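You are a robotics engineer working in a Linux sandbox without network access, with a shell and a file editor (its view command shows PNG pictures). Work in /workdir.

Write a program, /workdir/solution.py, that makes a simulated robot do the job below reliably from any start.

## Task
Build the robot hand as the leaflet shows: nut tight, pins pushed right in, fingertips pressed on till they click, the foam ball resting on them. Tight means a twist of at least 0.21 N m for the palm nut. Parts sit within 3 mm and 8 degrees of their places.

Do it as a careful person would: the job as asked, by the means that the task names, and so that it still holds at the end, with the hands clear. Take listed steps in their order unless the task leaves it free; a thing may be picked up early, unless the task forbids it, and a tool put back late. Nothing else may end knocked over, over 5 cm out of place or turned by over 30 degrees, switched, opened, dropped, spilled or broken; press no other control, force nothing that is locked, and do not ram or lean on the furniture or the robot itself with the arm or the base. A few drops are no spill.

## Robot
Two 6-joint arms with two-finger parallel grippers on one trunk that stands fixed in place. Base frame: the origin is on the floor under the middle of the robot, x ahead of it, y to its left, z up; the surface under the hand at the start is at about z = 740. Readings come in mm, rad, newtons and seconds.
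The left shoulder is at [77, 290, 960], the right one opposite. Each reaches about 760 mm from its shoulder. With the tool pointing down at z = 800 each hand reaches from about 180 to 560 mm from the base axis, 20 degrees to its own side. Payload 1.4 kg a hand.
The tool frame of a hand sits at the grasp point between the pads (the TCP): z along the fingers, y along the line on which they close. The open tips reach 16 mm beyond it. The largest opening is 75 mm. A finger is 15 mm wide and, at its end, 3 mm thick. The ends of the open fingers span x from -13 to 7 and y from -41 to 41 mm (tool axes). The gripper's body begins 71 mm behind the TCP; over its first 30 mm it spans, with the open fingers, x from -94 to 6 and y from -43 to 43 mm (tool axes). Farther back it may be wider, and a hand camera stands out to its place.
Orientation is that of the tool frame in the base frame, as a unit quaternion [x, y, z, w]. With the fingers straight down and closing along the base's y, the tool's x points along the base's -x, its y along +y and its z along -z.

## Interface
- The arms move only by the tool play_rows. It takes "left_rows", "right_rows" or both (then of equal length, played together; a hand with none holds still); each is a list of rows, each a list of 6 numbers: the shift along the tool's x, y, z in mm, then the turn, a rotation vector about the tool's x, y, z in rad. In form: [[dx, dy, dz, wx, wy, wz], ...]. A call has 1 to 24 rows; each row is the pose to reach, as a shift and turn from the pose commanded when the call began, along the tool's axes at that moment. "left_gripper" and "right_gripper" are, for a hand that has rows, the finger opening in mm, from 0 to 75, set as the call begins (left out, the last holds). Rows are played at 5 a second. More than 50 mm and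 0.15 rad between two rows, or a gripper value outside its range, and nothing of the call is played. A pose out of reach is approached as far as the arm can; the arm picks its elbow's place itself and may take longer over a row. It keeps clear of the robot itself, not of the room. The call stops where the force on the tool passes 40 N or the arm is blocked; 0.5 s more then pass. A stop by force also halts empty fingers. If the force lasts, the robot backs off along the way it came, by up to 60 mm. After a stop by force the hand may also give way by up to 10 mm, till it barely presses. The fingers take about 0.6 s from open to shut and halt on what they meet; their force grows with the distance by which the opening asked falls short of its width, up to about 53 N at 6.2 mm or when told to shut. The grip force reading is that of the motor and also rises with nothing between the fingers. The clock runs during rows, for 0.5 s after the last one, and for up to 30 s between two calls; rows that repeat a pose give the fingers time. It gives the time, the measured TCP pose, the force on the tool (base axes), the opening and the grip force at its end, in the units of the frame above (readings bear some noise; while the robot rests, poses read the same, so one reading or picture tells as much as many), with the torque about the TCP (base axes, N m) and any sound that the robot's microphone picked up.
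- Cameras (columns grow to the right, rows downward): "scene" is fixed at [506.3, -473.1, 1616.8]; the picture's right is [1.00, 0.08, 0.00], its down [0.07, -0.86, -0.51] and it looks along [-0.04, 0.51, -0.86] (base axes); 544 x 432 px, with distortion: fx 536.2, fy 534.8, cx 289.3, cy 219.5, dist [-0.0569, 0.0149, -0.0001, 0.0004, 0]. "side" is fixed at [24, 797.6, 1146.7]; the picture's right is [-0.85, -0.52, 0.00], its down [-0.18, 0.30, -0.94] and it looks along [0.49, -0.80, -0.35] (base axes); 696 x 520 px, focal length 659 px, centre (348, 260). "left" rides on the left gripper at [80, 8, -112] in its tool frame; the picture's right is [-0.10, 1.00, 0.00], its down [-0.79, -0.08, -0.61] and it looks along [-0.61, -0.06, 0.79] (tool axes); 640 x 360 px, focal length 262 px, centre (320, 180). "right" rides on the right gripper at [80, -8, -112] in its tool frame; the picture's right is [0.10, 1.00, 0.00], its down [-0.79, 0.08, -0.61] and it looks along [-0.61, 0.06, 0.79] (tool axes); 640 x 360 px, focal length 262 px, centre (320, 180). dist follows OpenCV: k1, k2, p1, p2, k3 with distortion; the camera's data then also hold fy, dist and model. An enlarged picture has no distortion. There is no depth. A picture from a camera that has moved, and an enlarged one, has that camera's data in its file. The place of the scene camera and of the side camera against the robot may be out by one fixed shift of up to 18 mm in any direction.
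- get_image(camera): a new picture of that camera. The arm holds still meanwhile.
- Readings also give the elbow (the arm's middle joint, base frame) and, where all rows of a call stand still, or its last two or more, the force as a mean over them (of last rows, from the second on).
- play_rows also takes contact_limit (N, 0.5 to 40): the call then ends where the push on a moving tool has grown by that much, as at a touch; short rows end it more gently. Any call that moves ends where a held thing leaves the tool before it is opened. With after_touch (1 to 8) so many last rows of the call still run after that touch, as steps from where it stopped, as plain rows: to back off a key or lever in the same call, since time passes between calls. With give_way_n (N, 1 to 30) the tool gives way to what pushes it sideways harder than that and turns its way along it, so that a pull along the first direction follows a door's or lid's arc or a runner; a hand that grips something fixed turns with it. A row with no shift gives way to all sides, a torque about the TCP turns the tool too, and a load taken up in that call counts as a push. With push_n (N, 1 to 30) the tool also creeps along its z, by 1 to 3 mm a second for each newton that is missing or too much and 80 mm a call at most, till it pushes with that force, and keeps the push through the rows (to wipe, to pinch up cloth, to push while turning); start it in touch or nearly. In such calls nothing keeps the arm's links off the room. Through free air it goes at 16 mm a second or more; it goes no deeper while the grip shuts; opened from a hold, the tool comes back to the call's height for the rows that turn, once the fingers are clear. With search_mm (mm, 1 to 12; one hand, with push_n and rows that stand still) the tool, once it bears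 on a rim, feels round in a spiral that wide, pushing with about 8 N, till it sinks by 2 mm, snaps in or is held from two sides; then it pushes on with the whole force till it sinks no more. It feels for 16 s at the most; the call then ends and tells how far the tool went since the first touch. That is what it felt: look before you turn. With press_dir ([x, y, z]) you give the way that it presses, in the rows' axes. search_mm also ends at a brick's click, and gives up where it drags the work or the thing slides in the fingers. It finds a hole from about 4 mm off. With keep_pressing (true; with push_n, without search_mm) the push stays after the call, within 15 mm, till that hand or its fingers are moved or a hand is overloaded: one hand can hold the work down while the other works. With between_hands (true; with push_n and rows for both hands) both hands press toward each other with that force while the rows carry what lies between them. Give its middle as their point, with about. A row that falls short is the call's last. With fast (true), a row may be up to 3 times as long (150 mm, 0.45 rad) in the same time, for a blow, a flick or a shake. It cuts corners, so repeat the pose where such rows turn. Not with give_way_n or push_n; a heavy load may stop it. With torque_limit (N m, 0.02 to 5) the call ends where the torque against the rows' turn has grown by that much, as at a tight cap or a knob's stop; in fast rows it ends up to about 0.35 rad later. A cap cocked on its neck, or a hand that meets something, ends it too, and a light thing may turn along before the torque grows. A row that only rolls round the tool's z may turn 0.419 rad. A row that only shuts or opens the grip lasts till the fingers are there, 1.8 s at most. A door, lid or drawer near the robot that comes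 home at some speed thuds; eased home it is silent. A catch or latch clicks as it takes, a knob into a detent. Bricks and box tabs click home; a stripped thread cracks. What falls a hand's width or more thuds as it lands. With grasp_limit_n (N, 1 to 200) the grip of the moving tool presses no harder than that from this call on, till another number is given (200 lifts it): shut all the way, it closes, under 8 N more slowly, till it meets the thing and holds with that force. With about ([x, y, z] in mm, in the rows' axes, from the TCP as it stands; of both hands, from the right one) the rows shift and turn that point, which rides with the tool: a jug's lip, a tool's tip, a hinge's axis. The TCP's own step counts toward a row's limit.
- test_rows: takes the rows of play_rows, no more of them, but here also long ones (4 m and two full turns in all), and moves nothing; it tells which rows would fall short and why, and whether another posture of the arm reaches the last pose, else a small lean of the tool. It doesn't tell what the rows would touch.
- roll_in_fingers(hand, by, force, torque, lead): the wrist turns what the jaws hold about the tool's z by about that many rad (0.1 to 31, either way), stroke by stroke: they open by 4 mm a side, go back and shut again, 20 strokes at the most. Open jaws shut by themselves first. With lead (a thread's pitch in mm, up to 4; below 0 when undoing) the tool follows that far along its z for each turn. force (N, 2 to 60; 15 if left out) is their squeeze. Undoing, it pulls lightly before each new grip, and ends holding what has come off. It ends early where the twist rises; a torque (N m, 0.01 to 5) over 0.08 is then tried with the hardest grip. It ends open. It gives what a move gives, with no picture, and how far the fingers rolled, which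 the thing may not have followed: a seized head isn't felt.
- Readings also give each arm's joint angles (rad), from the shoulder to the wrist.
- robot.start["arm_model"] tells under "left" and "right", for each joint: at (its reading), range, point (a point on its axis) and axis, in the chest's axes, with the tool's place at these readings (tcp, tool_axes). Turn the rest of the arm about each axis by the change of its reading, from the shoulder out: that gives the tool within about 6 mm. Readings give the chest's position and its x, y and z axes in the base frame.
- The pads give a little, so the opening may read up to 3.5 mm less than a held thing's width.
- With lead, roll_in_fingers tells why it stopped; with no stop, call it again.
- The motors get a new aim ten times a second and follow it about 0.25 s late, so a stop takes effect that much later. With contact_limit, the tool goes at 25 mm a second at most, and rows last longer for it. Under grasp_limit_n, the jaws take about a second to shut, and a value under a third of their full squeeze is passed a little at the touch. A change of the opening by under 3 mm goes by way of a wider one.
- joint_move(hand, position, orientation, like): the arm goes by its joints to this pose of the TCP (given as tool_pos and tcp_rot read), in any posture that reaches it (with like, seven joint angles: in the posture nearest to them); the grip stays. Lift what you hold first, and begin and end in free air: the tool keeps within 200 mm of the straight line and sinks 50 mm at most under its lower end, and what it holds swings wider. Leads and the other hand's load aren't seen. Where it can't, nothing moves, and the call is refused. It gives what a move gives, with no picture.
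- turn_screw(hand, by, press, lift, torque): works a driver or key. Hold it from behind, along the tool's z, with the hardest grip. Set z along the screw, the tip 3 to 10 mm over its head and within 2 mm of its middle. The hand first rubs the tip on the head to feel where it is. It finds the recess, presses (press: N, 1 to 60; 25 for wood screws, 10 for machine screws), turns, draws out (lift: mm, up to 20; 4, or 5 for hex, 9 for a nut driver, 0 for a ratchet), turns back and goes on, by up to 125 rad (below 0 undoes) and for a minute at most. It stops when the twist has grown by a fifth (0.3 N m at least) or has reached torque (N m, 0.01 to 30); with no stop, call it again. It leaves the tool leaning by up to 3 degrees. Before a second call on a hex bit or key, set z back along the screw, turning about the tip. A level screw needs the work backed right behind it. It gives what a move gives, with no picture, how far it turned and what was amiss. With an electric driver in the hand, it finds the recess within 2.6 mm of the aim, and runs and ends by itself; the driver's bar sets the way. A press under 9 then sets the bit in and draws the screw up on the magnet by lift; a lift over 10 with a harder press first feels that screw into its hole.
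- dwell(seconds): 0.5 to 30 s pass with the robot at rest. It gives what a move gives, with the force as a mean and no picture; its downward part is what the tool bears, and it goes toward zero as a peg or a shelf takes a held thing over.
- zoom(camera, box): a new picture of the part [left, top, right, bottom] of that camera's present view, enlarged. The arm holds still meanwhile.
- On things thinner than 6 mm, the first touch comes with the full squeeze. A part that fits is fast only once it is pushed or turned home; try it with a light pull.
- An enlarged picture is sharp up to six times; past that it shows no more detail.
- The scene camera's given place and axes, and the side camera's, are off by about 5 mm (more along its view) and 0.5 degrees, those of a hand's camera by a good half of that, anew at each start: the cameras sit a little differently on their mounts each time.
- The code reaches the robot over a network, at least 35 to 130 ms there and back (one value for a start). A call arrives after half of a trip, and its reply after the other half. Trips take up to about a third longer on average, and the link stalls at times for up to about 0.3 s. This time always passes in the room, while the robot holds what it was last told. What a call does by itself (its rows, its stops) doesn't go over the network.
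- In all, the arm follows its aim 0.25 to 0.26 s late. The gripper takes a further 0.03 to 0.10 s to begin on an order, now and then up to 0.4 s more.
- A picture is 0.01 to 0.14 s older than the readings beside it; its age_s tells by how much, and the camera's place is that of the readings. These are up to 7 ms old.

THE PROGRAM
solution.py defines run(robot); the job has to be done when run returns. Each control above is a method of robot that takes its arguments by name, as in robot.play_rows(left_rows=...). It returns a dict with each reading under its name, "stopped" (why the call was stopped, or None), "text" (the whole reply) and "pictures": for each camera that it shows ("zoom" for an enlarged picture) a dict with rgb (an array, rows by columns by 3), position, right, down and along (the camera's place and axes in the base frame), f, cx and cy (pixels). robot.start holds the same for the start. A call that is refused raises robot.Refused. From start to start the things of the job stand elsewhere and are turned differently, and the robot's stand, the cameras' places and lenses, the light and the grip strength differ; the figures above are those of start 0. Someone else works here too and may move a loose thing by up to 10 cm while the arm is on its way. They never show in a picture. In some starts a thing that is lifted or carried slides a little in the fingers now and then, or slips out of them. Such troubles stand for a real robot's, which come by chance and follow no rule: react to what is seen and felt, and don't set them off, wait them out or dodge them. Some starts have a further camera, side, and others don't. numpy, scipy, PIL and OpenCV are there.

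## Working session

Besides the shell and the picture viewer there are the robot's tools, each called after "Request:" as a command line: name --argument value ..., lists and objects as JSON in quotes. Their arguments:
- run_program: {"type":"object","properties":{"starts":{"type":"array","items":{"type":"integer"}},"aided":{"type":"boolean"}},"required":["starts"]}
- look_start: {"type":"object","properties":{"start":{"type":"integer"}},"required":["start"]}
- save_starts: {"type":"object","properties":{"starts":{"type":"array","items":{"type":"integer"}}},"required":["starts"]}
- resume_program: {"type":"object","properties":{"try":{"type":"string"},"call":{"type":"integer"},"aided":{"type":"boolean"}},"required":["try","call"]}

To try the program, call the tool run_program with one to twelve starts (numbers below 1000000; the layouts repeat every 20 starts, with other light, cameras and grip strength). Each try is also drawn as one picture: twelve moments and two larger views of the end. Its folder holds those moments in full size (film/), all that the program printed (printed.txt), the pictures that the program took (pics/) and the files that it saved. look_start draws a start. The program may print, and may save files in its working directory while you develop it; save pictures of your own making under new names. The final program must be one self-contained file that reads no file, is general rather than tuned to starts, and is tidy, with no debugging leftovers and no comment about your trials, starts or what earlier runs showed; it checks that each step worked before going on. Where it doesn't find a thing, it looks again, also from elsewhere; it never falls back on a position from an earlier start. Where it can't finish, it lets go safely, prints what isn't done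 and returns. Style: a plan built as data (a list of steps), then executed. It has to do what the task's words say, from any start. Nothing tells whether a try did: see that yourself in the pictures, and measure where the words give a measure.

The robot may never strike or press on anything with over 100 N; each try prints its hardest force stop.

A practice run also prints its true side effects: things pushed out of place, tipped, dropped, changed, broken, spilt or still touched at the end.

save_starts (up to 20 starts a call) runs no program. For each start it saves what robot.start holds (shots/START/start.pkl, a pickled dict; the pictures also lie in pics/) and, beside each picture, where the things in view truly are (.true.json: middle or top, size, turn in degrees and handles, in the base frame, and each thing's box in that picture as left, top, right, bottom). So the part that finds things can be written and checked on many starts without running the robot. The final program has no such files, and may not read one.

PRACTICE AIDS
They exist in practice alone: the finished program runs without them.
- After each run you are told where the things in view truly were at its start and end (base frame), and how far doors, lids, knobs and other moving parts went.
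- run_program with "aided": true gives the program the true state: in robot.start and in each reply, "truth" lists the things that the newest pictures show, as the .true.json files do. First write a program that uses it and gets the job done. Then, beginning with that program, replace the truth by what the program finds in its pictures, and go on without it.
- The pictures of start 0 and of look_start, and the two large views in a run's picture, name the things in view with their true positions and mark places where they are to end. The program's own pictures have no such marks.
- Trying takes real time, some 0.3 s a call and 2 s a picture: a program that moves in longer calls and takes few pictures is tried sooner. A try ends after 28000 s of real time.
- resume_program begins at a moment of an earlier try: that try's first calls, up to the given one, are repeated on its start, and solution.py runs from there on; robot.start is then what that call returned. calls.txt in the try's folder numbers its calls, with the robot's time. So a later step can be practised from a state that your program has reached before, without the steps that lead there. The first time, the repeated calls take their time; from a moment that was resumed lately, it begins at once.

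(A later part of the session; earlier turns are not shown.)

```bash
cd /workdir && cat src/e_*.py src/f_*.py
```

```text
# ---------------------------------------------------------------- one arm and its camera

NO_LOAD = np.zeros(6)


class Setback(Exception):
    """Something went wrong that a fresh attempt may put right."""


class Astray(Setback):
    """A part is not where it should be."""

    def __init__(self, text, part):
        super().__init__(text)
        self.part = part


def wrench(force=(0, 0, 0), torque=(0, 0, 0)):
    return np.r_[force, torque].astype(float)


def zoom_box(picture, T, centre, radius):
    """The part of a camera's picture that shows a ball of this radius."""
    height, width = picture["rgb"].shape[:2]
    x, y, depth = carry(inv(T), centre)
    scale = picture["f"] / max(depth, 30)
    half = np.array([width / height, 1]) * np.clip(radius * scale, height / 12, height / 2)
    middle = np.clip([picture["cx"] + x * scale, picture["cy"] + y * scale], half, (width, height) - half)
    return [int(round(value)) for value in (*(middle - half), *(middle + half))]


class Arm:
    """Moves in true poses. The errors are the joints' zeros, their sag, and the shift and tilt of the foot."""
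    SPRINGS = np.array([80, 80, 80, 10, 10, 10.0])
    USUAL = np.r_[np.zeros(6), 0, 0.015, 0.01, 0.07, 0.05, 0, np.zeros(6)]
    SCATTER = np.r_[np.full(6, 0.06), 0, 0.02, 0.02, 0.04, 0.04, 0, 10, 10, 5, 0.012, 0.012, 0]

    def __init__(self, robot, side):
        self.robot, self.side, self.lens = robot, side, robot.start["pictures"][side]
        self.chain = Chain(robot.start["arm_model"][side], np.array(robot.start["chest position"]))
        self.errors, self.sightings, self.earlier = self.USUAL, [], []
        self.note(robot.start)
        self.sent, self.goal, self.lead = self.read, self.T, np.zeros(6)
        self.stalk, self.mounts = np.array([80, 7.85 * np.sign(self.chain.foot[1]), -111.6]), []
        self.camera = pose((inv(self.read) @ camera_pose(self.lens))[:3, :3], self.stalk)
        self.held, self.grip, self.origin, self.load = None, None, None, NO_LOAD
        self.retreat, self.clear, self.halted, self.swaying, self.heard = None, 75.0, False, False, ""

    def note(self, reply):
        self.reply = reply
        self.read = pose(Rotation.from_quat(reply[f"{self.side}_tcp_rot"]).as_matrix(), reply[f"{self.side}_tool_pos"])
        self.width = reply[f"{self.side}_grip_width"]

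    @property
    def q(self):
        q = self.chain.inverse(self.read)
        return np.array(self.reply[f"{self.side}_joint angles"])[Chain.USED] if np.isnan(q).any() else q

    @property
    def T(self):
        return self.true(self.q)

    def _footing(self, errors):
        return shift(*self.chain.points[0]) @ from_row(errors[12:]) @ shift(*-self.chain.points[0])

    def _levers(self, q):
        return -self.chain.jacobian(q, (-44, 0, -110))[2]

    def true(self, q):
        """Where the tool is when the joints read q."""
        return self._footing(self.errors) @ self.chain.forward(q + self.errors[:6] + self.errors[6:12] * self._levers(q))

    def rough_joints(self, poses):
        return self.chain.inverse(inv(self._footing(self.errors)) @ poses) - self.errors[:6]

    def slack(self, poses):
        return self.chain.slack(self.rough_joints(poses))

    def joints(self, T):
        """What the joints read when the tool is at T."""
        q = self.rough_joints(T)
        if np.isnan(q).any():
            raise Setback(f"out of the {self.side} arm's reach")
        return q - self.errors[6:12] * self._levers(q)

    def learn(self, T):
        """Takes in that the tool truly is at T now. Sightings from an earlier place may lie a little off together."""
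        self.sightings.append((self.q, self._levers(self.q), inv(T)))

        def misses(shares):
            errors = self.USUAL + shares[:18] * self.SCATTER
            footing = self._footing(errors)
            places = (self.sightings, footing), (self.earlier, standing(*shares[18:] * (12, 12, 0.02), 0) @ footing)
            rows = [to_row(back @ foot @ self.chain.forward(q + errors[:6] + errors[6:12] * levers))
                    for sightings, foot in places for q, levers, back in sightings]
            return np.r_[np.ravel(rows / np.repeat([0.5, 0.0025], 3)), shares]

        self.errors = self.USUAL + least_squares(misses, np.zeros(21), method="lm").x[:18] * self.SCATTER
        self.goal = self.true(self.chain.inverse(self.sent) - self.lead)

    def play(self, path, opening=None, **options):
        """Plays a path of joint angles. Any stop but one on torque is a setback."""
        poses, last = [], self.sent
        for q in path:
            T = self.chain.forward(q)
            count = int(max(np.divide(gap(last, T), (48, 0.145)))) + 1
            poses += [blend(last, T, (k + 1) / count) for k in range(count)]
            last = T
        if opening is not None:
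            options[f"{self.side}_gripper"] = float(np.clip(opening, 0, 75))
        for chunk in np.array_split(poses or [self.sent], max(1, -(-len(poses) // 24))):
            rows = [to_row(inv(self.sent) @ T).tolist() for T in chunk]
            self.note(self.robot.play_rows(**{f"{self.side}_rows": rows}, **options))
            self.sent, self.heard = chunk[-1], self.heard + str(self.reply.get("heard", ""))
            if self.reply["stopped"] or "out of reach" in self.reply["text"]:
                self.goal, self.lead, self.load = self.T, np.zeros(6), self.burden()
                self.sent, self.halted = self.chain.forward(self.q + self.strain(self.q, self.load)), True
                if "torque_limit" not in options:
                    raise Setback(f"the {self.side} arm {self.reply['stopped'] or 'fell short'}")
                return

    def set_jaws(self, opening, squeeze=200.0):
        self.play([], opening, grasp_limit_n=squeeze)

    def burden(self):
        return wrench(EZ * self.held.kind.weight) if self.held else NO_LOAD

    def strain(self, q, load):
        """How far the soft joints have to be led to bear a force and torque at the TCP."""
        return self.chain.jacobian(q).T @ load / self.SPRINGS if load.any() else 0.0

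    def follow(self, poses, load=None, **options):
        """Goes through true poses, a row each, while the load that the tool bears changes to load."""
        loads = np.linspace(self.load, self.load if load is None else load, len(poses) + 1)[1:]
        path = [q + self.lead + self.strain(q, part) for q, part in zip(map(self.joints, poses), loads)]
        self.goal, self.load = poses[-1], loads[-1]
        self.play(path, **options)

    def glide(self, T, step=12.0, rows=1, **options):
        """Goes in a straight line, at most step mm a row."""
        count = max(rows, int(max(np.divide(gap(self.goal, T), (step, step / 120)))) + 1)
        self.follow([blend(self.goal, T, (k + 1) / count) for k in range(count)], **options)

    def settle(self, T, within=1.0, step=12.0):
        """Goes to T and leads the joints against their friction till the readings agree."""
        if T is not self.goal:
            self.glide(T, step)
        for _ in range(3):
            if gap(self.T, T)[0] < within:
                break
            self.lead = np.clip(self.lead + 0.7 * (self.joints(T) - self.q), -0.03, 0.03)
            self.follow([T])

    def back_off(self):
        """Leaves close quarters for the pose of retreat; with no part held, eases off and opens first."""
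        if self.retreat is not None:
            if not self.held:
                self.lead = np.zeros(6)
                self.follow([self.T] * 3, NO_LOAD)
                self.set_jaws(self.clear)
            retreat, self.retreat = self.retreat, None
            self.glide(retreat, load=self.burden())

    def sweep(self, path, opening=None):
        """Travels along a path of joint angles."""
        self.lead, self.goal, self.swaying = np.zeros(6), self.true(path[-1]), True
        self.play([q + self.strain(q, self.load) for q in path], opening)
        if self.halted and not self.held:
            self.halted = False
            if max(np.divide(gap(self.sent, self.read), (6, 0.03))) > 1:
                self.sent = self.read
                self.play(path[-1:])

    def calm(self):
        """Stands still till the soft arm has stopped swaying."""
        for _ in range(3 * self.swaying):
            before, self.swaying = self.read, False
            self.play([])
            if gap(before, self.read)[0] < 2:
                break

    def look(self, centre=None, radius=None):
        """A view from the hand, enlarged round a point if one is given."""
        self.calm()
        if centre is None:
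            picture = self.robot.get_image(camera=self.side)["pictures"][self.side]
        else:
            box = zoom_box(self.lens, self.T @ self.camera, centre, radius)
            picture = self.robot.zoom(camera=self.side, box=box)["pictures"]["zoom"]
        self.note(self.reply)
        given = camera_pose(picture)
        self.mounts.append(np.r_[given[:3, 3] - carry(self.read, self.stalk), to_row(inv(self.read) @ given)[3:]])
        offset, twist = np.split(np.median(self.mounts, axis=0), 2)
        self.read = shift(*-offset) @ given @ turn(-twist) @ shift(*-self.stalk)
        return View(picture, self.T @ self.camera)

    def find_camera(self):
        """Measures how the camera sits on the gripper from the jaws' outlines."""
        fit = Fit(EYE, doubt(EYE, self.camera, 2.5, 0.2))
        for opening in (75, 45, 15):
            self.set_jaws(opening)
            view, shape = self.look(self.T[:3, 3], 32), jaws(self.width)
            view.T = self.camera
            start = fit.T if fit.length else slide(view, shape, [EYE], reach=8)[0]
            fit = refine(view, shape, fit, start=start)
        self.camera = inv(fit.T) @ self.camera


# ---------------------------------------------------------------- finding parts anywhere in a picture

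CELL = 3.0
GRID = np.moveaxis(np.mgrid[140:950:CELL, -600:750:CELL], 0, -1)


def shadow(view, shape, T=EYE, swell=0.0):
    """The pixels that a shape covers, with a rim of swell mm."""
    mask = np.zeros(view.rgb.shape[:2], np.uint8)
    for _, points in shape.solids:
        hull = cv2.convexHull(np.int32(np.clip(view.project(carry(T, points)), -2e4, 2e4).round()))
        cv2.fillConvexPoly(mask, hull, 1)
        if swell:
            cv2.polylines(mask, [hull], True, 1, int(np.clip(2 * swell * view.scale(carry(T, points[0])), 1, 99)))
    return mask > 0


def from_above(view, mask, z):
    """A mask of pixels as it falls on the cells of a level plane."""
    pixels = view.project(np.dstack([GRID, np.full(GRID.shape[:2], z)]))
    return sample(np.float32(mask), pixels) * view.holds(pixels)


def spots(view, kind, z, count=12):
    """The places on a level where patches of a part's colours and size stand out from the table."""
    inner = from_above(view, np.isin(view.colours, list(kind.colours)), z)
    outer = from_above(view, np.isin(view.colours, (GREEN, WOOD, KNOWN)), z)
    size = min(kind.radius, 1.3 * np.sqrt(len(kind.skin))) / CELL
    strength = cv2.GaussianBlur(inner, (0, 0), 0.45 * size) * cv2.GaussianBlur(outer, (0, 0), 1.3 * size) ** 2
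    for _ in range(count):
        cell = np.unravel_index(strength.argmax(), strength.shape)
        if strength[cell] < 0.02:
            return
        yield np.r_[GRID[cell], z]
        strength[np.linalg.norm(GRID - GRID[cell], axis=2) < size * CELL] = 0


def likeness(view, kind, T):
    """How well the colours in and round a part's outline agree with this pose."""
    body, seen = shadow(view, kind.shape, T), view.colours != KNOWN
    for cover in holders(kind, T):
        seen &= ~shadow(view, cover)
    inside, rim = view.colours[body & seen], view.colours[shadow(view, kind.shape, T, 6) & ~body & seen]
    if len(inside) <= 0.3 * body.sum() or not len(rim) or not view.holds(view.project(carry(T, kind.middle))):
        return 0.0
    coloured = min(1, *(np.mean(inside == colour) / least for colour, least in kind.colours.items() if least))
    filled = min(1, np.mean(inside != GREEN) / (1 - kind.gloss))
    return coloured * filled ** 2 * np.sqrt(1 - np.isin(rim, list(kind.colours)).mean())


def holders(kind, T):
    """The rack's holder, for a finger that stands in one."""
    return [Shape().add(HOLDER, T)] if kind is FINGER and T[2, 2] > 0.9 and T[2, 3] < TABLE + 20 else []


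def find(view, kind, rests, screens=(), height=2.0):
    """The best match in all of a picture for a part that rests in one of these ways."""
    best = Fit(EYE, None)
    for rest in rests:
        for place in spots(view, kind, TABLE + carry(rest.T, kind.middle)[2]):
            near = view.crop(place, 1.5 * kind.radius + 8)
            grain = max(0.5 + kind.radius / 60, 0.8 / view.scale(place))
            poses = slide(near, kind.shape, kind.resting(rest, place, 8 * DEG), screens, 5 + 0.5 * kind.radius, grain, True)
            ranks = [likeness(near, kind, T) * 0.985 ** k for k, T in enumerate(poses)]
            for T in (poses[k] for k in np.argsort(ranks)[:-4:-1] if ranks[k] > max(0.25, best.score)):
                prior = Fit(T, doubt(T, shift(*place), (10, 10, height), (height / 3, height / 3, 10)))
                fit = refine(near, kind.shape, prior, [*screens, *holders(kind, T)], reach=3 * grain)
                fit.score *= likeness(near, kind, fit.T)
                best = max(best, fit, key=lambda f: f.score)
    return best
```

```bash
cd /workdir && cat src/g_*.py src/h_*.py
```

```text
# ---------------------------------------------------------------- reach, room and routes

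FAR = 30.0
BOARD = np.array([80, 0, -15])


def room(arm, shape, T, cloud):
    """The free space, up to FAR, between a cloud of balls and the arm with this shape at its tool."""
    local, points = carry(inv(T), cloud[:, :3]), shape.points()
    pad = FAR + cloud[:, 3:]
    near = ((local > points.min(0) - pad) & (local < points.max(0) + pad)).all(1)
    free = (shape.distance(local[near]) - cloud[near, 3]).min() if near.any() else FAR
    high = cloud[cloud[:, 2] > TABLE + 90]
    links = arm.chain.links(arm.rough_joints(T))
    elbow, knuckle = (carry(links[j], arm.chain.points[j]) for j in (2, 3))
    along = np.clip((high[:, :3] - knuckle) @ unit(elbow - knuckle), 0, arm.chain.fore)
    beside = np.linalg.norm(high[:, :3] - knuckle - np.outer(along, unit(elbow - knuckle)), axis=1) - high[:, 3]
    above = carry(T, points[points[:, 2] < -40])[:, 2].min() - TABLE
    read = carry(links[-1] @ arm.chain.tool, points) - arm.chain.points[0] - BOARD
    before = np.maximum(read[:, 0], read[:, 2]).min() - 15
    return min(FAR, free, above, before, beside.min(initial=np.inf) - 45)


@dataclass
class Hold:
    """An arm that has a part, at one of its like poses, in a grasp."""
    arm: Arm
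    grasp: Grasp
    T: np.ndarray
    opening: float
    hover: float
    cost: float


def efforts(ways, poses, out):
    """How awkward each (arm, grasp) is with a part at each pose, coming and going along out."""
    table = []
    for arm, grasp in ways:
        tools = poses @ grasp.tool
        q = arm.rough_joints(tools)
        tools[..., :3, 3] += out
        slack = np.minimum(arm.chain.slack(q), arm.slack(tools))
        bend = ((q - (arm.chain.low + arm.chain.high) / 2)[..., 4:] ** 2) @ (0.2, 0.03)
        square = np.abs((tools[..., :3, 1] * unit(out)).sum(-1)) < 0.2
        cost = grasp.cost / 2 + 8 * np.maximum(0.25 - slack, 0) ** 2 + bend
        table.append(np.where((square | grasp.skew) & (slack > 0.03), cost, np.inf))
    return np.array(table)


class Site:
    """The holds on a part at any of some poses, for each (arm, grasp)."""

    def __init__(self, ways, poses, out, cloud):
        self.ways, self.poses, self.out, self.cloud = ways, poses, out, cloud
        self.efforts, self.known = efforts(ways, poses, out), {}

    def best(self, way):
        """The best hold of a way that leaves room, or None."""
        if way not in self.known:
            self.known[way] = None
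            for k in np.argsort(self.efforts[way]):
                if self.efforts[way, k] < self.cost(way):
                    self._try(way, k)
        return self.known[way]

    def cost(self, way):
        return self.best(way).cost if self.best(way) else np.inf

    def choice(self):
        return self.best(min(range(len(self.ways)), key=self.cost))

    def _try(self, way, k):
        arm, grasp = self.ways[way]
        for play, penalty in ((20, 0), (9, 0.15)):
            shape, free = gripper(grasp.width + play).add(jaws(grasp.width)), FAR
            for share in (0, 0.25, 0.55, 1):
                if free > 1:
                    free = min(free, room(arm, shape, shift(*self.out * share) @ self.poses[k] @ grasp.tool, self.cloud))
            cost = self.efforts[way, k] + penalty + 0.03 * max(7 - free, 0) ** 2
            if free > 1 and cost < self.cost(way):
                self.known[way] = Hold(arm, grasp, self.poses[k], grasp.width + play, self.out[2], cost)
            if free > 5:
                break


def transfer(source, target):
    """The least cost of taking a part from one site to another in one grasp, and the two holds."""
    bounds = source.efforts.min(1) + target.efforts.min(1)
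    found = np.inf, None, None
    for way in np.argsort(bounds):
        if bounds[way] < found[0] and source.best(way) and source.cost(way) + target.cost(way) < found[0]:
            found = source.cost(way) + target.cost(way), source.best(way), target.best(way)
    return found


def relay(source, target, stops):
    """The like for a way over one of the stops, where the grasp or the arm changes; gives the first leg."""
    between = efforts(source.ways, stops, source.out).min(2)
    bounds = sum((between.T + [site.cost(way) for way in range(len(site.ways))]).min(1) for site in (source, target))
    found = np.inf, None, None
    for tries, k in enumerate(np.argsort(bounds)[:60]):
        if bounds[k] + 0.02 * tries >= found[0]:
            break
        stop = Site(source.ways, stops[k], source.out, source.cloud)
        first, take, leave = transfer(source, stop)
        if first + transfer(stop, target)[0] < found[0]:
            found = first + transfer(stop, target)[0], take, leave
    return found


def paced(arm, stops, step):
    """Rows of joint angles through the stops, gentle at both ends."""
    fine = np.vstack([np.linspace(a, b, 8, endpoint=False) for a, b in zip(stops, stops[1:])] + [stops[-1]])
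    poses = [arm.chain.forward(q) for q in fine]
    marks = np.cumsum([0] + [max(np.divide(gap(a, b), (step, 0.14))) + 1e-6 for a, b in zip(poses, poses[1:])])
    speeds = np.r_[0.4, 0.8, np.ones(max(0, int(marks[-1] - 1.5))), 0.8, 0.4, 0.1]
    wanted = np.cumsum(speeds) / speeds.sum() * marks[-1]
    return np.array([np.interp(wanted, marks, angles) for angles in fine.T]).T


def route(arm, goal, shape, cloud, step=36.0):
    """A path of joint angles to goal that keeps clear: straight, or higher and nearer to the arm's foot."""
    ends = [arm.goal, goal]
    end_room = [room(arm, shape, T, cloud) for T in ends]

    def raised(T, rise, draw):
        inward = np.r_[unit(arm.chain.foot - T[:2, 3]), 0]
        moved = shift(*inward * min(draw, max(np.linalg.norm(arm.chain.foot - T[:2, 3]) - 250, 0)) + EZ * rise) @ T
        leaning = spun(moved, moved[:3, 3], np.cross(EZ, inward), range(0, 70, 4))
        return next((M for M in leaning if arm.slack(M) > min(0, arm.slack(T) - 0.01)), T)

    def shortfall(T):
        wanted = min(20, *(free - 1.5 + 0.1 * gap(T, end)[0] for free, end in zip(end_room, ends)))
        return max(0.0, wanted - room(arm, shape, T, cloud))

    top = max(T[2, 3] for T in ends)
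    detours = sorted(product((0, 40, 80, 130, 190), (0, -60, 70, 150)), key=lambda d: np.abs(d).sum())
    tried = []
    for rise, draw in detours:
        sides = [[raised(T, share * (top + rise - T[2, 3]), drawn) for share, drawn in ((0.7, 0), (1, draw))] for T in ends]
        stops = [arm.joints(T) for T in (ends[0], *sides[0], *sides[1][::-1], goal)]
        lack = max(shortfall(arm.true(q)) for q in paced(arm, stops, 18.0))
        tried.append((lack, stops))
        if lack == 0:
            break
    lack, stops = min(tried, key=lambda pair: pair[0])
    if lack > 14:
        raise Setback(f"no clear way for the {arm.side} arm")
    return paced(arm, stops, step)


# ---------------------------------------------------------------- what lies on the table

GOOD, FOUND = 0.45, 0.33


@dataclass(eq=False)
class Part:
    kind: Kind
    T: np.ndarray
    built: bool = False

    @property
    def centre(self):
        return carry(self.T, self.kind.middle)

    @property
    def rest(self):
        return self.kind.rest(self.T)


def joined(parts):
    """One shape of several parts, in the frame of the first."""
    shape = Shape()
    for part in parts:
        shape.add(part.kind.shape, inv(parts[0].T) @ part.T)
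    return shape


def balls(centres, radius):
    return np.c_[centres, np.full(len(centres), float(radius))]


def inland(mask):
    """How far each cell lies inside a mask."""
    return CELL * cv2.distanceTransform(np.uint8(mask), cv2.DIST_L2, 5)


def largest(mask):
    labels = cv2.connectedComponents(np.uint8(mask))[1]
    return mask & (labels == np.bincount(labels[mask], minlength=1).argmax())


class Bench:
    """Keeps the places of the parts, of the free table and of the things round them."""

    def __init__(self, arms):
        self.parts, self.margin = [], np.zeros(GRID.shape[:2])
        feet = np.array([arm.chain.points[0] for arm in arms])
        self.board = feet.mean(0) + BOARD
        board = self.board + corners((-80, -30), np.arange(-380, 381, 20), (-30, -85))
        self.fixtures = np.vstack([balls(board, 30), *(balls(feet + EZ * rise, 56) for rise in (10, 60, 110))])

    def sort(self, kind, built=False):
        return [p for p in self.parts if p.kind is kind and p.built == built]

    def missing(self, kind):
        return kind.count - sum(p.kind is kind for p in self.parts)

    @property
    def base(self):
        return self.sort(BASE, built=True)[0]

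    @property
    def built(self):
        return [p for p in self.parts if p.built]

    @property
    def body(self):
        """The wrist base and the parts that sit on it without play."""
        return [p for kind in (BASE, MOTOR, PLATE, NUT, PIN) for p in self.sort(kind, built=True)]

    def extent(self):
        """The middle and the radius of what is built."""
        top = joined([self.base, *self.built]).points()[:, 2].max()
        return carry(self.base.T, EZ * 0.45 * top), np.hypot(55, 0.45 * top)

    def move(self, part, T):
        """Gives a part a new pose; what is built together moves together."""
        change = from_row(to_row(T @ inv(part.T)))
        for other in self.built if part.built else [part]:
            other.T = change @ other.T

    def cloud(self, *without):
        skins = [balls(carry(p.T, p.kind.skin), 0 if p.built else 2) for p in self.parts if p not in without]
        return np.vstack([self.fixtures, *skins])

    def screens(self, view, centre, radius, *without):
        """The shapes of the parts that may stand before a ball of this radius."""
        sight = unit(view.T[:3, 3] - centre)
        found = []
        for part in self.parts:
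            apart = part.centre - centre - max((part.centre - centre) @ sight, 0) * sight
            if np.linalg.norm(apart) < radius + part.kind.radius:
                found += holders(part.kind, part.T)
                if part not in without:
                    found.append(Shape().add(part.kind.shape, part.T, 1.5 if part.kind is FINGER and part.built else 0))
        return found

    def measure(self, arm, view, parts, prior, reach=2.5, guesses=None):
        """Fits some parts as one body to a view from a hand; gives the pose of the first."""
        if parts[0].kind is FINGER:
            view = view.only((view.colours == BLUE) | shadow(view, TIP.shape, prior.T @ PEG @ shift(z=-5)))
        shape = joined(parts)
        points = carry(prior.T, shape.points())
        radius = np.linalg.norm(points - points.mean(0), axis=1).max()
        screens = [*self.screens(view, points.mean(0), radius, *parts), Shape().add(jaws(arm.width), arm.T)]
        fits = [refine(view, shape, prior, screens)]
        if reach > 2.5:
            grain = 0.5 + radius / 100
            starts = slide(view, shape, guesses or [prior.T], screens, reach, grain, level=parts[0] is not arm.held)
            fits += [refine(view, shape, prior, screens, start, 3 * grain) for start in starts[:2 + len(starts) // 8]]
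        return max(fits, key=lambda fit: fit.merit - 0.05 * gap(fit.T, prior.T)[0])

    def discover(self, view, kinds, tumbled=False):
        """Looks all over a view for the parts that are missing; tells whether all are found."""
        for part in self.parts:
            view.colours[shadow(view, part.kind.shape, part.T, 3)] = KNOWN
        for kind in kinds:
            while self.missing(kind):
                screens = [Shape().add(p.kind.shape, p.T) for p in self.parts if p.kind.radius > 24]
                fit = find(view, kind, kind.rests if tumbled else kind.rests[:1], screens)
                if fit.score < FOUND:
                    break
                view.colours[shadow(view, kind.shape, fit.T, 1)] = KNOWN
                part = Part(kind, fit.T, kind is BASE)
                if all(np.linalg.norm(p.centre - part.centre) > 15 for p in self.sort(kind)):
                    self.parts.append(part)
        return not any(map(self.missing, kinds))

    def rediscover(self, view):
        """Looks all over a view for what is built."""
        whole = replace(BASE, shape=joined([self.base, *(p for p in self.built if p.kind is not BASE)]), fold=1, gloss=0.25)
        fit = find(view, whole, whole.rests)
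        if fit.score > FOUND:
            self.move(self.base, fit.T)
        return fit.score > FOUND

    def chart(self, view):
        """Maps the free table, the leaflet that leans back on it and the yellow bin."""
        for part in self.parts:
            view.colours[shadow(view, part.kind.shape, part.T, 4)] = DARK if part.kind in (FINGER, BALL) else GREEN

        def patches(colour, size):
            cells = np.uint8(from_above(view, view.colours == colour, TABLE) > 0.5)
            cells = cv2.morphologyEx(cells, cv2.MORPH_CLOSE, np.ones((size, size)))
            return cv2.morphologyEx(cells, cv2.MORPH_OPEN, np.ones((size + 4, size + 4))) > 0

        free = largest(patches(GREEN, 3))
        top = cv2.fillConvexPoly(np.uint8(free), cv2.convexHull(cv2.findNonZero(np.uint8(free))), 1)
        covered = (inland(top) > 15) & ~free
        leaflet = largest(patches(LIGHT, 9) & covered) * np.minimum(1.9 * inland(~free), 340)
        columns = np.dstack([GRID, np.maximum(leaflet, patches(BRASS, 9) * 130)])[::4, ::4].reshape(-1, 3)
        stacks = [(x, y, TABLE + z) for x, y, high in columns for z in np.arange(high, max(high - 50, 0), -14)]
        self.fixtures = np.vstack([self.fixtures, balls(np.reshape(stacks, (-1, 3)), 7)])
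        self.margin = inland(free)

    def free_places(self, radius, cloud):
        """Places on the table with this much room round them."""
        places = GRID[::7, ::7][self.margin[::7, ::7] > radius]
        return places[(cdist(places, cloud[::3, :2]) - cloud[::3, 3]).min(1) > radius]
```

```bash
cd /workdir && cat src/i_*.py
```

```text
# ---------------------------------------------------------------- getting about and looking

LOOKS = ((0, 0, 0), (0, 85, 0), (30, 50, 25), (40, 0, 0), (30, -50, -25), (0, -85, 0), (-25, 0, 0))
LOOKOUTS = ((330, 100), (330, 400), (550, 400), (550, 100))


class Scout:
    """Takes the arms through free air, one at a time, and finds things with the cameras."""

    def __init__(self, robot):
        self.robot, self.arms = robot, [Arm(robot, side) for side in ("left", "right")]
        self.bench, self.out = Bench(self.arms), list(self.arms)
        self.scene = camera_pose(robot.start["pictures"]["scene"])

    def travel(self, arm, T, opening=None):
        for other in self.arms:
            if other is not arm:
                self.park(other)
        self.out = [arm]
        self.fly(arm, T, opening)

    def fly(self, arm, T, opening=None):
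        shape = gripper(max(arm.width, opening or 0))
        if arm.held:
            shape.add(arm.held.kind.shape, arm.grip.T)
        arm.sweep(route(arm, T, shape, self.bench.cloud(arm.held)), None if arm.held else opening)
        if arm.held:
            arm.held.T = arm.T @ arm.grip.T

    def park(self, arm):
        if arm in self.out:
            aside = np.sign(arm.chain.foot[1]) * 80 * DEG
            self.fly(arm, standing(*arm.chain.foot, aside, TABLE + 290) @ shift(240) @ turn(-EY * 25 * DEG) @ DOWN)
            self.out.remove(arm)

    def viewpoint(self, arm, centre, distance, pitch=0, roll=0, lean=0):
        """A pose from which the hand's camera sees a point past the jaws, leaning more if it is far."""
        cloud, sight = self.bench.cloud(arm.held), unit((0, -0.34, 1))
        for more in range(14):
            T = turn(EZ * heading(centre[:2] - arm.chain.foot)) @ turn(-EY * (pitch + 4 * more) * DEG)
            T = T @ turn(EX * lean * DEG) @ DOWN @ turn(EZ * roll * DEG)
            T = shift(*centre) @ T @ shift(*-carry(arm.camera, sight * (distance + 8 * more)))
            if arm.slack(T) > 0.03 and room(arm, gripper(75), T, cloud) >= FAR:
                return T
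        return None

    def overview(self):
        for arm in self.arms:
            if not arm.held:
                self.park(arm)
        return View(mosaic(self.robot, "scene", 3), self.scene)

    def glances(self, stations):
        """Wide views from the hands, over each (arm, place) that can be reached."""
        for arm, place in stations:
            T = self.viewpoint(arm, np.r_[place[:2], TABLE], 400 if arm.held else 340)
            if T is not None:
                with suppress(Setback):
                    self.travel(arm, T, 75)
                    view = View(mosaic(self.robot, arm.side, 2), arm.T @ arm.camera)
                    view.colours[shadow(view, jaws(arm.width), arm.T, 2)] = KNOWN
                    yield view

    def search(self, found, near=None):
        """Looks near a place, then from the scene camera, then from all round, till found(view) holds."""
        close = [(arm, near) for arm in self.out if near is not None]
        around = [(arm, (x, y * np.sign(arm.chain.foot[1]))) for arm in [a for a in self.arms if a.held] or self.arms
                  for x, y in LOOKOUTS]
        return any(map(found, self.glances(close))) or found(self.overview()) or any(map(found, self.glances(around)))

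    def muster(self, kinds, near=None):
        """Makes sure that the places of all parts of these kinds are known."""
        if any(map(self.bench.missing, kinds)) and not self.search(lambda v: self.bench.discover(v, kinds, True), near):
            raise Setback("not to be found: " + ", ".join(k.name for k in kinds if self.bench.missing(k)))

    def calibrate(self, arm):
        """Learns an arm's errors by looking at the wrist base from several sides."""
        base = self.bench.base
        arm.earlier, arm.sightings = arm.sightings or arm.earlier, []
        for distance, look in product((230, 300), LOOKS):
            known = len(arm.sightings + arm.earlier)
            T = self.viewpoint(arm, base.centre, distance + 50 * (known < 2), *look)
            if T is None or distance > 230 and len(arm.sightings) > 5:
                continue
            with suppress(Setback):
                self.travel(arm, T, 75)
                reach = (60, 40, 25)[min(known, 2)]
                view = arm.look(base.centre, 60 + reach)
                eye = view.T[:3, 3]
                for seen in slide(view, BASE.shape, [base.T], reach=reach, grain=2):
                    T = shift(*eye) @ swing(base.centre - eye, carry(seen, BASE.middle) - eye) @ shift(*-eye) @ base.T
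                    fit = Fit(T, doubt(T, T, 15, 6))
                    fit = self.bench.measure(arm, view, [base], fit, 10, spun(T, T[:3, 3], T[:3, 2], (0, 4, -4, 8, -8)))
                    for _ in range(2):
                        fit = self.bench.measure(arm, view, [base], Fit(fit.T, doubt(T, T, 15, 6)))
                    if fit.score > GOOD:
                        arm.learn(base.T @ inv(fit.T) @ arm.T)
        if len(arm.sightings) < 3:
            arm.sightings = []
            self.search(self.bench.rediscover)
            raise Setback(f"the {arm.side} hand does not see the wrist base")

    def locate(self, arm, reach):
        """Measures what is built, from where the hand is; if it has gone, seeks it. Gives the view."""
        bench, (centre, radius) = self.bench, self.bench.extent()
        view = arm.look(centre, radius + reach)
        level = standing(*centre[:2], heading(bench.base.T[:3, 0]))
        prior = Fit(level, doubt(level, shift(*centre), (reach / 2, reach / 2, 2), (0.5, 0.5, reach / 3)))
        guesses = spun(level, centre, EZ, np.linspace(-reach / 2, reach / 2, 5))
        fit = bench.measure(arm, view, bench.body, prior, reach, guesses)
        if fit.length > 20 and fit.score < GOOD - 0.05:
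            raise Astray("the hand that is being built is not where it was", bench.base)
        bench.move(bench.base, fit.T)
        return view

    def sight(self, arm, part, known=None):
        """Measures a loose part where it rests, afresh or adding to an earlier fit."""
        level = shift(*part.centre)
        view = arm.look(part.centre, part.kind.radius + (6 if known else 22))
        if known:
            fit = self.bench.measure(arm, view, [part], Fit(part.T, known.doubt + doubt(part.T, level, 0.5, 0.3)), 4)
        else:
            prior = Fit(part.T, doubt(part.T, level, (15, 15, 3), (1, 1, 10)))
            fit = self.bench.measure(arm, view, [part], prior, 22, spun(part.T, part.centre, EZ, (0, 5, -5)))
        if fit.score < GOOD:
            raise Astray(f"the {part.kind.name} is not where it was", part)
        part.T = fit.T
        return fit

    def inspect(self, arm, part, home):
        """Looks from where it shows best how far a part that was built in stands from home."""
        bench, kind = self.bench, part.kind
        centre, radius = bench.extent()

        def telling(T):
            view = View(arm.lens, T @ arm.camera)
            screens = [*bench.screens(view, part.centre, kind.radius, part), Shape().add(jaws(75), T)]
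            return np.sum(Trace(view, kind.shape, home, screens).slopes(home)[:, 2] ** 2)

        poses = [self.viewpoint(arm, centre, 140 + 1.3 * radius, *look) for look in LOOKS]
        for T in sorted((T for T in poses if T is not None), key=telling)[:-4:-1]:
            self.travel(arm, T, 75)
            seat, part.built = inv(bench.base.T) @ home, False
            try:
                view = self.locate(arm, 20)
            finally:
                part.T = home = bench.base.T @ seat
                part.built = True
            starts = [home @ shift(z=height) for height in np.arange(0, kind.depth + 3, 2)]
            fits = [bench.measure(arm, view, [part], Fit(T, doubt(T, T, (0.5, 0.5, 1.5), 2))) for T in starts]
            fit = max(fits, key=lambda f: f.score)
            if fit.score > GOOD:
                part.T = fit.T
                return (inv(home) @ fit.T)[2, 3]
        return np.inf


# ---------------------------------------------------------------- handling parts

DETOUR = 0.8
THREAD, PITCH, TIGHT = 8.0, 1.25, 0.3


def nearest_like(kind, T, near):
    """Of the poses of a part that look like T, the one that is turned least from near."""
    spin = heading((inv(T) @ near)[:3, 0])
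    return T @ turn(EZ * (spin if kind.fold >= 6 else spin - wrap(spin, 2 * np.pi / kind.fold)))


class Handler(Scout):
    """Picks parts up, puts them down and puts them in their seats."""

    def __init__(self, robot):
        super().__init__(robot)
        self.way, self.shunned = None, []

    def ways(self, options):
        """Each (arm, grasp); those that went wrong in this step are liked less."""
        return [(arm, replace(grasp, cost=grasp.cost + 0.6 * sum(a is arm and g.tool is grasp.tool for a, g in self.shunned)))
                for arm, grasp in product(self.arms, options)]

    def source(self, part, options=None):
        return Site(self.ways(options or part.kind.grasps), part.T @ part.kind.turns, EZ * part.kind.hover, self.bench.cloud(part))

    def unblock(self, part):
        """Gives the holds on a part, after putting aside a neighbour that leaves no room for any."""
        source = self.source(part)
        if source.choice() is None:
            for other in (p for p in self.bench.parts if p is not part and not p.built and p.kind is not FINGER):
                hold = Site(source.ways, source.poses, source.out, self.bench.cloud(part, other)).choice()
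                if hold and self.source(other).choice():
                    self.put_aside(other, balls(carry(hold.T @ hold.grasp.tool, gripper(hold.opening).skin(12)), 2))
                    return self.source(part)
        return source

    def stops(self, part, cloud):
        """Poses in which a part could be put down nearby, each with its like poses."""
        kind, places = part.kind, self.bench.free_places(part.kind.radius + 22, cloud)
        places = places[np.argsort(np.linalg.norm(places - (part.centre + self.bench.base.centre)[:2] / 2, axis=1))[:70]]
        if not len(places):
            raise Setback(f"no room to put the {kind.name} down")
        return np.array([T @ kind.turns for place in places for T in kind.resting(kind.rests[0], place, 30 * DEG)])

    def reach_for(self, part, hold):
        """Brings the open jaws round a part, measuring it on the way down."""
        arm, grasp = self.way = hold.arm, hold.grasp
        tool, fit = inv(part.T) @ hold.T @ grasp.tool, None
        self.travel(arm, shift(z=hold.hover) @ part.T @ tool, hold.opening)
        arm.retreat, arm.clear = arm.goal, hold.opening
        for height in (18, 0):
            if part.built and part.kind is not BASE:
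                self.locate(arm, 6)
            else:
                fit = self.sight(arm, part, fit)
            arm.settle(shift(z=height) @ part.T @ tool, 3 if height else 1.2)
        arm.retreat = shift(z=hold.hover) @ arm.goal
        return tool

    def pick(self, part, hold):
        part.T = hold.T
        arm, tool = hold.arm, self.reach_for(part, hold)
        arm.set_jaws(0, part.kind.squeeze)
        if abs(arm.width + 1 - hold.grasp.width) > 3.5:
            raise Setback(f"the jaws missed the {part.kind.name}")
        grip = inv(arm.T) @ part.T
        pinch = carry(grip @ tool, (0, 0, 9))
        grip = shift(pinch[0], 0, pinch[2]) @ swing((grip @ tool)[:3, 1], EY) @ shift(*-pinch) @ grip
        start, weight = arm.T[2, 3], wrench(EZ * part.kind.weight)
        if part.kind is BASE:
            arm.glide(arm.goal, rows=4, load=0.7 * weight)
            arm.load, arm.retreat = weight, None
        else:
            arm.glide(shift(z=16) @ arm.goal, 6, load=weight)
            if arm.T[2, 3] < start + 6:
                raise Setback(f"the {part.kind.name} does not come up")
        arm.held, arm.grip = part, Fit(grip, doubt(grip, shift(z=9), (0.7, 0.4, 0.7), 1))
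        arm.back_off()

    def put_down(self, hold):
        arm = hold.arm
        self.travel(arm, shift(z=hold.hover) @ hold.T @ inv(arm.grip.T))
        self.check_grip(arm)
        tool, arm.retreat, arm.clear = hold.T @ inv(arm.grip.T), arm.goal, hold.opening
        arm.settle(shift(z=8) @ tool, 2)
        arm.glide(shift(z=-3) @ tool, 2.5, load=NO_LOAD)
        arm.held.T, arm.held = shift(*(arm.T - tool)[:2, 3]) @ hold.T, None
        arm.back_off()

    def put_aside(self, part, *reserved):
        """Moves a part, held or lying, to a place that is free and not reserved."""
        in_hand = [(arm, Grasp(inv(arm.grip.T), arm.width + 1, 0)) for arm in self.arms if arm.held is part]
        source = None if in_hand else self.unblock(part)
        cloud = np.vstack([self.bench.cloud(part), *reserved])
        site = Site(in_hand or source.ways, self.stops(part, cloud).reshape(-1, 4, 4), EZ * part.kind.hover, cloud)
        take, leave = (None, site.choice()) if in_hand else transfer(source, site)[1:]
        if not leave:
            raise Setback(f"no way to put the {part.kind.name} aside")
        if take:
            self.pick(part, take)
        self.put_down(leave)

    def fetch(self, part, target):
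        """Picks a part up in a grasp that suits target(), if need be by way of a stop on the table."""
        for _ in range(4):
            source, seat = self.unblock(part), target(part)
            cost, take, leave = transfer(source, seat)
            if cost > 1.5 and part.kind is not FINGER:
                detour, first, stop = relay(source, seat, self.stops(part, source.cloud))
                if detour + DETOUR < cost:
                    self.pick(part, first)
                    self.put_down(stop)
                    continue
            if take:
                self.pick(part, take)
                return leave
        raise Setback(f"no grasp takes the {part.kind.name} to its place")

    def check_grip(self, arm):
        """Measures how the part sits between the jaws; it may have slid or turned there."""
        part = arm.held
        view = arm.look(carry(arm.T @ arm.grip.T, part.kind.middle), part.kind.radius + 8)
        part.T = arm.T @ arm.grip.T

        def measured(shifts, turns, *search):
            prior = Fit(part.T, arm.grip.doubt + doubt(arm.grip.T, shift(z=9), (shifts, 0.3, shifts), (0.5, turns, 0.5)))
            return self.bench.measure(arm, view, [part], prior, *search)

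        best = measured(0.7, 1.5)
        if best.length < 20:
            return
        sight = unit(part.centre - view.T[:3, 3])
        for span, margin in ((4, 1.08), (10, 1.25))[:1 + (best.score < GOOD)]:
            turned = spun(part.T, carry(arm.T, 9 * EZ), arm.T[:3, 1], np.linspace(-2.4 * span, 2.4 * span, 7))
            guesses = [shift(*sight * span * k) @ T for k in (0, 0.8, -0.8) for T in turned]
            slid = measured(0.7 * span, 1.3 * span, 2 * span, guesses)
            best = slid if slid.merit > best.merit * margin else best
        if best.score < GOOD - 0.1:
            raise Setback(f"the {part.kind.name} does not sit right in the jaws")
        part.T, arm.grip = best.T, Fit(inv(arm.T) @ best.T, best.doubt)

    def aim(self, arm, host, seat):
        """Measures the held part and its seat from close by; gives the part's pose at home."""
        self.check_grip(arm)
        part = arm.held
        mouth = carry(host.T @ seat @ shift(z=part.kind.depth / 2), part.kind.middle * (part.kind is not FINGER))
        view = arm.look(mouth, min(part.kind.radius + 25, 50))
        prior = Fit(host.T, doubt(host.T, shift(*mouth), 0.7, 0.3))
        if host.kind is FINGER:
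            prior.doubt += doubt(host.T, host.T @ shift(z=14), 0.2, (1, 2, 0.5))
            fit = self.bench.measure(arm, view, [host], prior, 7)
        else:
            fit = self.bench.measure(arm, view, [host, *(p for p in self.bench.body if p is not host)], prior)
        return nearest_like(part.kind, (fit.T if fit.score > GOOD - 0.05 else host.T) @ seat, part.T)

    def press(self, arm, tool, out, aim, least):
        """Pushes the held part on by one stage, feeling round if it catches; tells whether it got there."""
        goal, across = shift(*out * aim) @ tool, swing(EZ, out)
        arm.glide(goal, 2, load=NO_LOAD)
        spiral = circle(1, 0, np.arange(20)) * 3.5 * np.sin(np.linspace(0, np.pi, 20))[:, None]
        for push, offsets in product(arm.held.kind.pushes, (np.zeros((2, 3)), spiral)):
            arm.follow([shift(*offset) @ goal for offset in carry(across, offsets)], wrench(-out * push))
            beside, short = np.split((arm.T - tool)[:3, 3] @ across[:3, :3], [2])
            if short < least:
                return np.linalg.norm(beside) < 5
        return False

    def push_home(self, arm, tool, home):
        """The last push. Tells whether the part is seen at home or, if it is a fingertip, heard to snap on."""
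        part, out = arm.held, home[:3, 2]
        if part.kind is TIP:
            for push in (6, 9, 12, 15, 18):
                arm.glide(tool, rows=2, load=wrench(-out * push))
                if "snap" in arm.heard or "click" in arm.heard:
                    arm.glide(tool, rows=2, load=wrench(-out * (push + 3)))
                    return True
            return False
        arm.glide(tool, rows=2, load=wrench(-out * part.kind.pushes[-1]))
        self.check_grip(arm)
        return (inv(home) @ part.T)[2, 3] < part.kind.stages[-1][1] + 1 and angle_between(part.T[:3, 2], out) < 10 * DEG

    def insert(self, hold, host, seat):
        """Brings the held part before its seat and pushes it in gently; gives the tool's pose at home."""
        arm, part = hold.arm, hold.arm.held
        kind = part.kind
        self.travel(arm, hold.T @ shift(z=kind.depth + 30) @ inv(arm.grip.T))
        arm.retreat, arm.clear, arm.heard = arm.goal, hold.opening, ""
        for nudge in (0, 1.2, -1.2):
            self.check_grip(arm)
            self.locate(arm, 6)
            home = nearest_like(kind, host.T @ seat, part.T)
            arm.settle(home @ shift(z=kind.depth + 13) @ inv(arm.grip.T), 1.5, 8)
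            home = self.aim(arm, host, seat)
            out = home[:3, 2]
            tool = shift(*nudge * np.cross(arm.T[:3, 1], out)) @ home @ inv(arm.grip.T)
            arm.settle(shift(*out * (kind.depth + 4)) @ tool, 0.8, 4)
            if all(self.press(arm, tool, out, *stage) for stage in kind.stages) and self.push_home(arm, tool, home):
                return tool
            arm.glide(shift(*out * (kind.depth + 25)) @ tool, 4, load=arm.burden())
        raise Setback(f"the {kind.name} does not go in")

    def screw(self, arm, nut, height):
        """Turns the nut down, stroke by stroke, till it takes a twist of TIGHT more than running free."""
        axis, tool = shift(*nut.T[:3, 3]), shift(z=-height) @ arm.goal

        def at(angle, rise):
            return shift(z=rise) @ axis @ turn(EZ * angle) @ inv(axis) @ tool

        def twist():
            return arm.reply[f"{arm.side}_torque"][2]

        def end(way, angle=0.0):
            while arm.slack(at(angle + way, 4)) > 0.08 and room(arm, gripper(36), at(angle + way, 0), cloud) > 12:
                angle += way
            return angle

        cloud, idle = self.bench.cloud(*self.bench.built), []
        first, last = end(8 * DEG), end(-8 * DEG)
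        for _ in range(int(1.6 * THREAD / PITCH * 2 * np.pi / max(first - last, 1)) + 2):
            middle = (first + last) / 2
            angle = heading((arm.T @ inv(at(middle, 0)))[:3, 0]) + middle
            arm.follow([at(a, height + 0.5) for a in np.linspace(angle, first, int(abs(first - angle) / 0.14) + 2)])
            arm.settle(arm.goal, 1.5)
            arm.set_jaws(0)
            stroke = np.linspace(first, last, int((first - last) / 0.14) + 2)
            heights = np.maximum(height - (first - stroke) * PITCH / (2 * np.pi), 0)
            arm.follow([at(a, h) for a, h in zip(stroke, heights)], wrench(-EZ * 2), torque_limit=0.2)
            height, free = heights[-1], np.median(idle or [0.05])
            if arm.reply["stopped"] or twist() > free + 0.1:
                for _ in range(12):
                    if twist() > free + TIGHT:
                        return
                    further = axis @ turn(-EZ * 3 * DEG) @ inv(axis) @ arm.goal
                    if arm.slack(further) > 0.02:
                        arm.follow([further] * 2)
            else:
                idle.append(twist())
            arm.follow([arm.T], NO_LOAD)
            arm.set_jaws(36)
        raise Setback("the nut does not get tight")
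```

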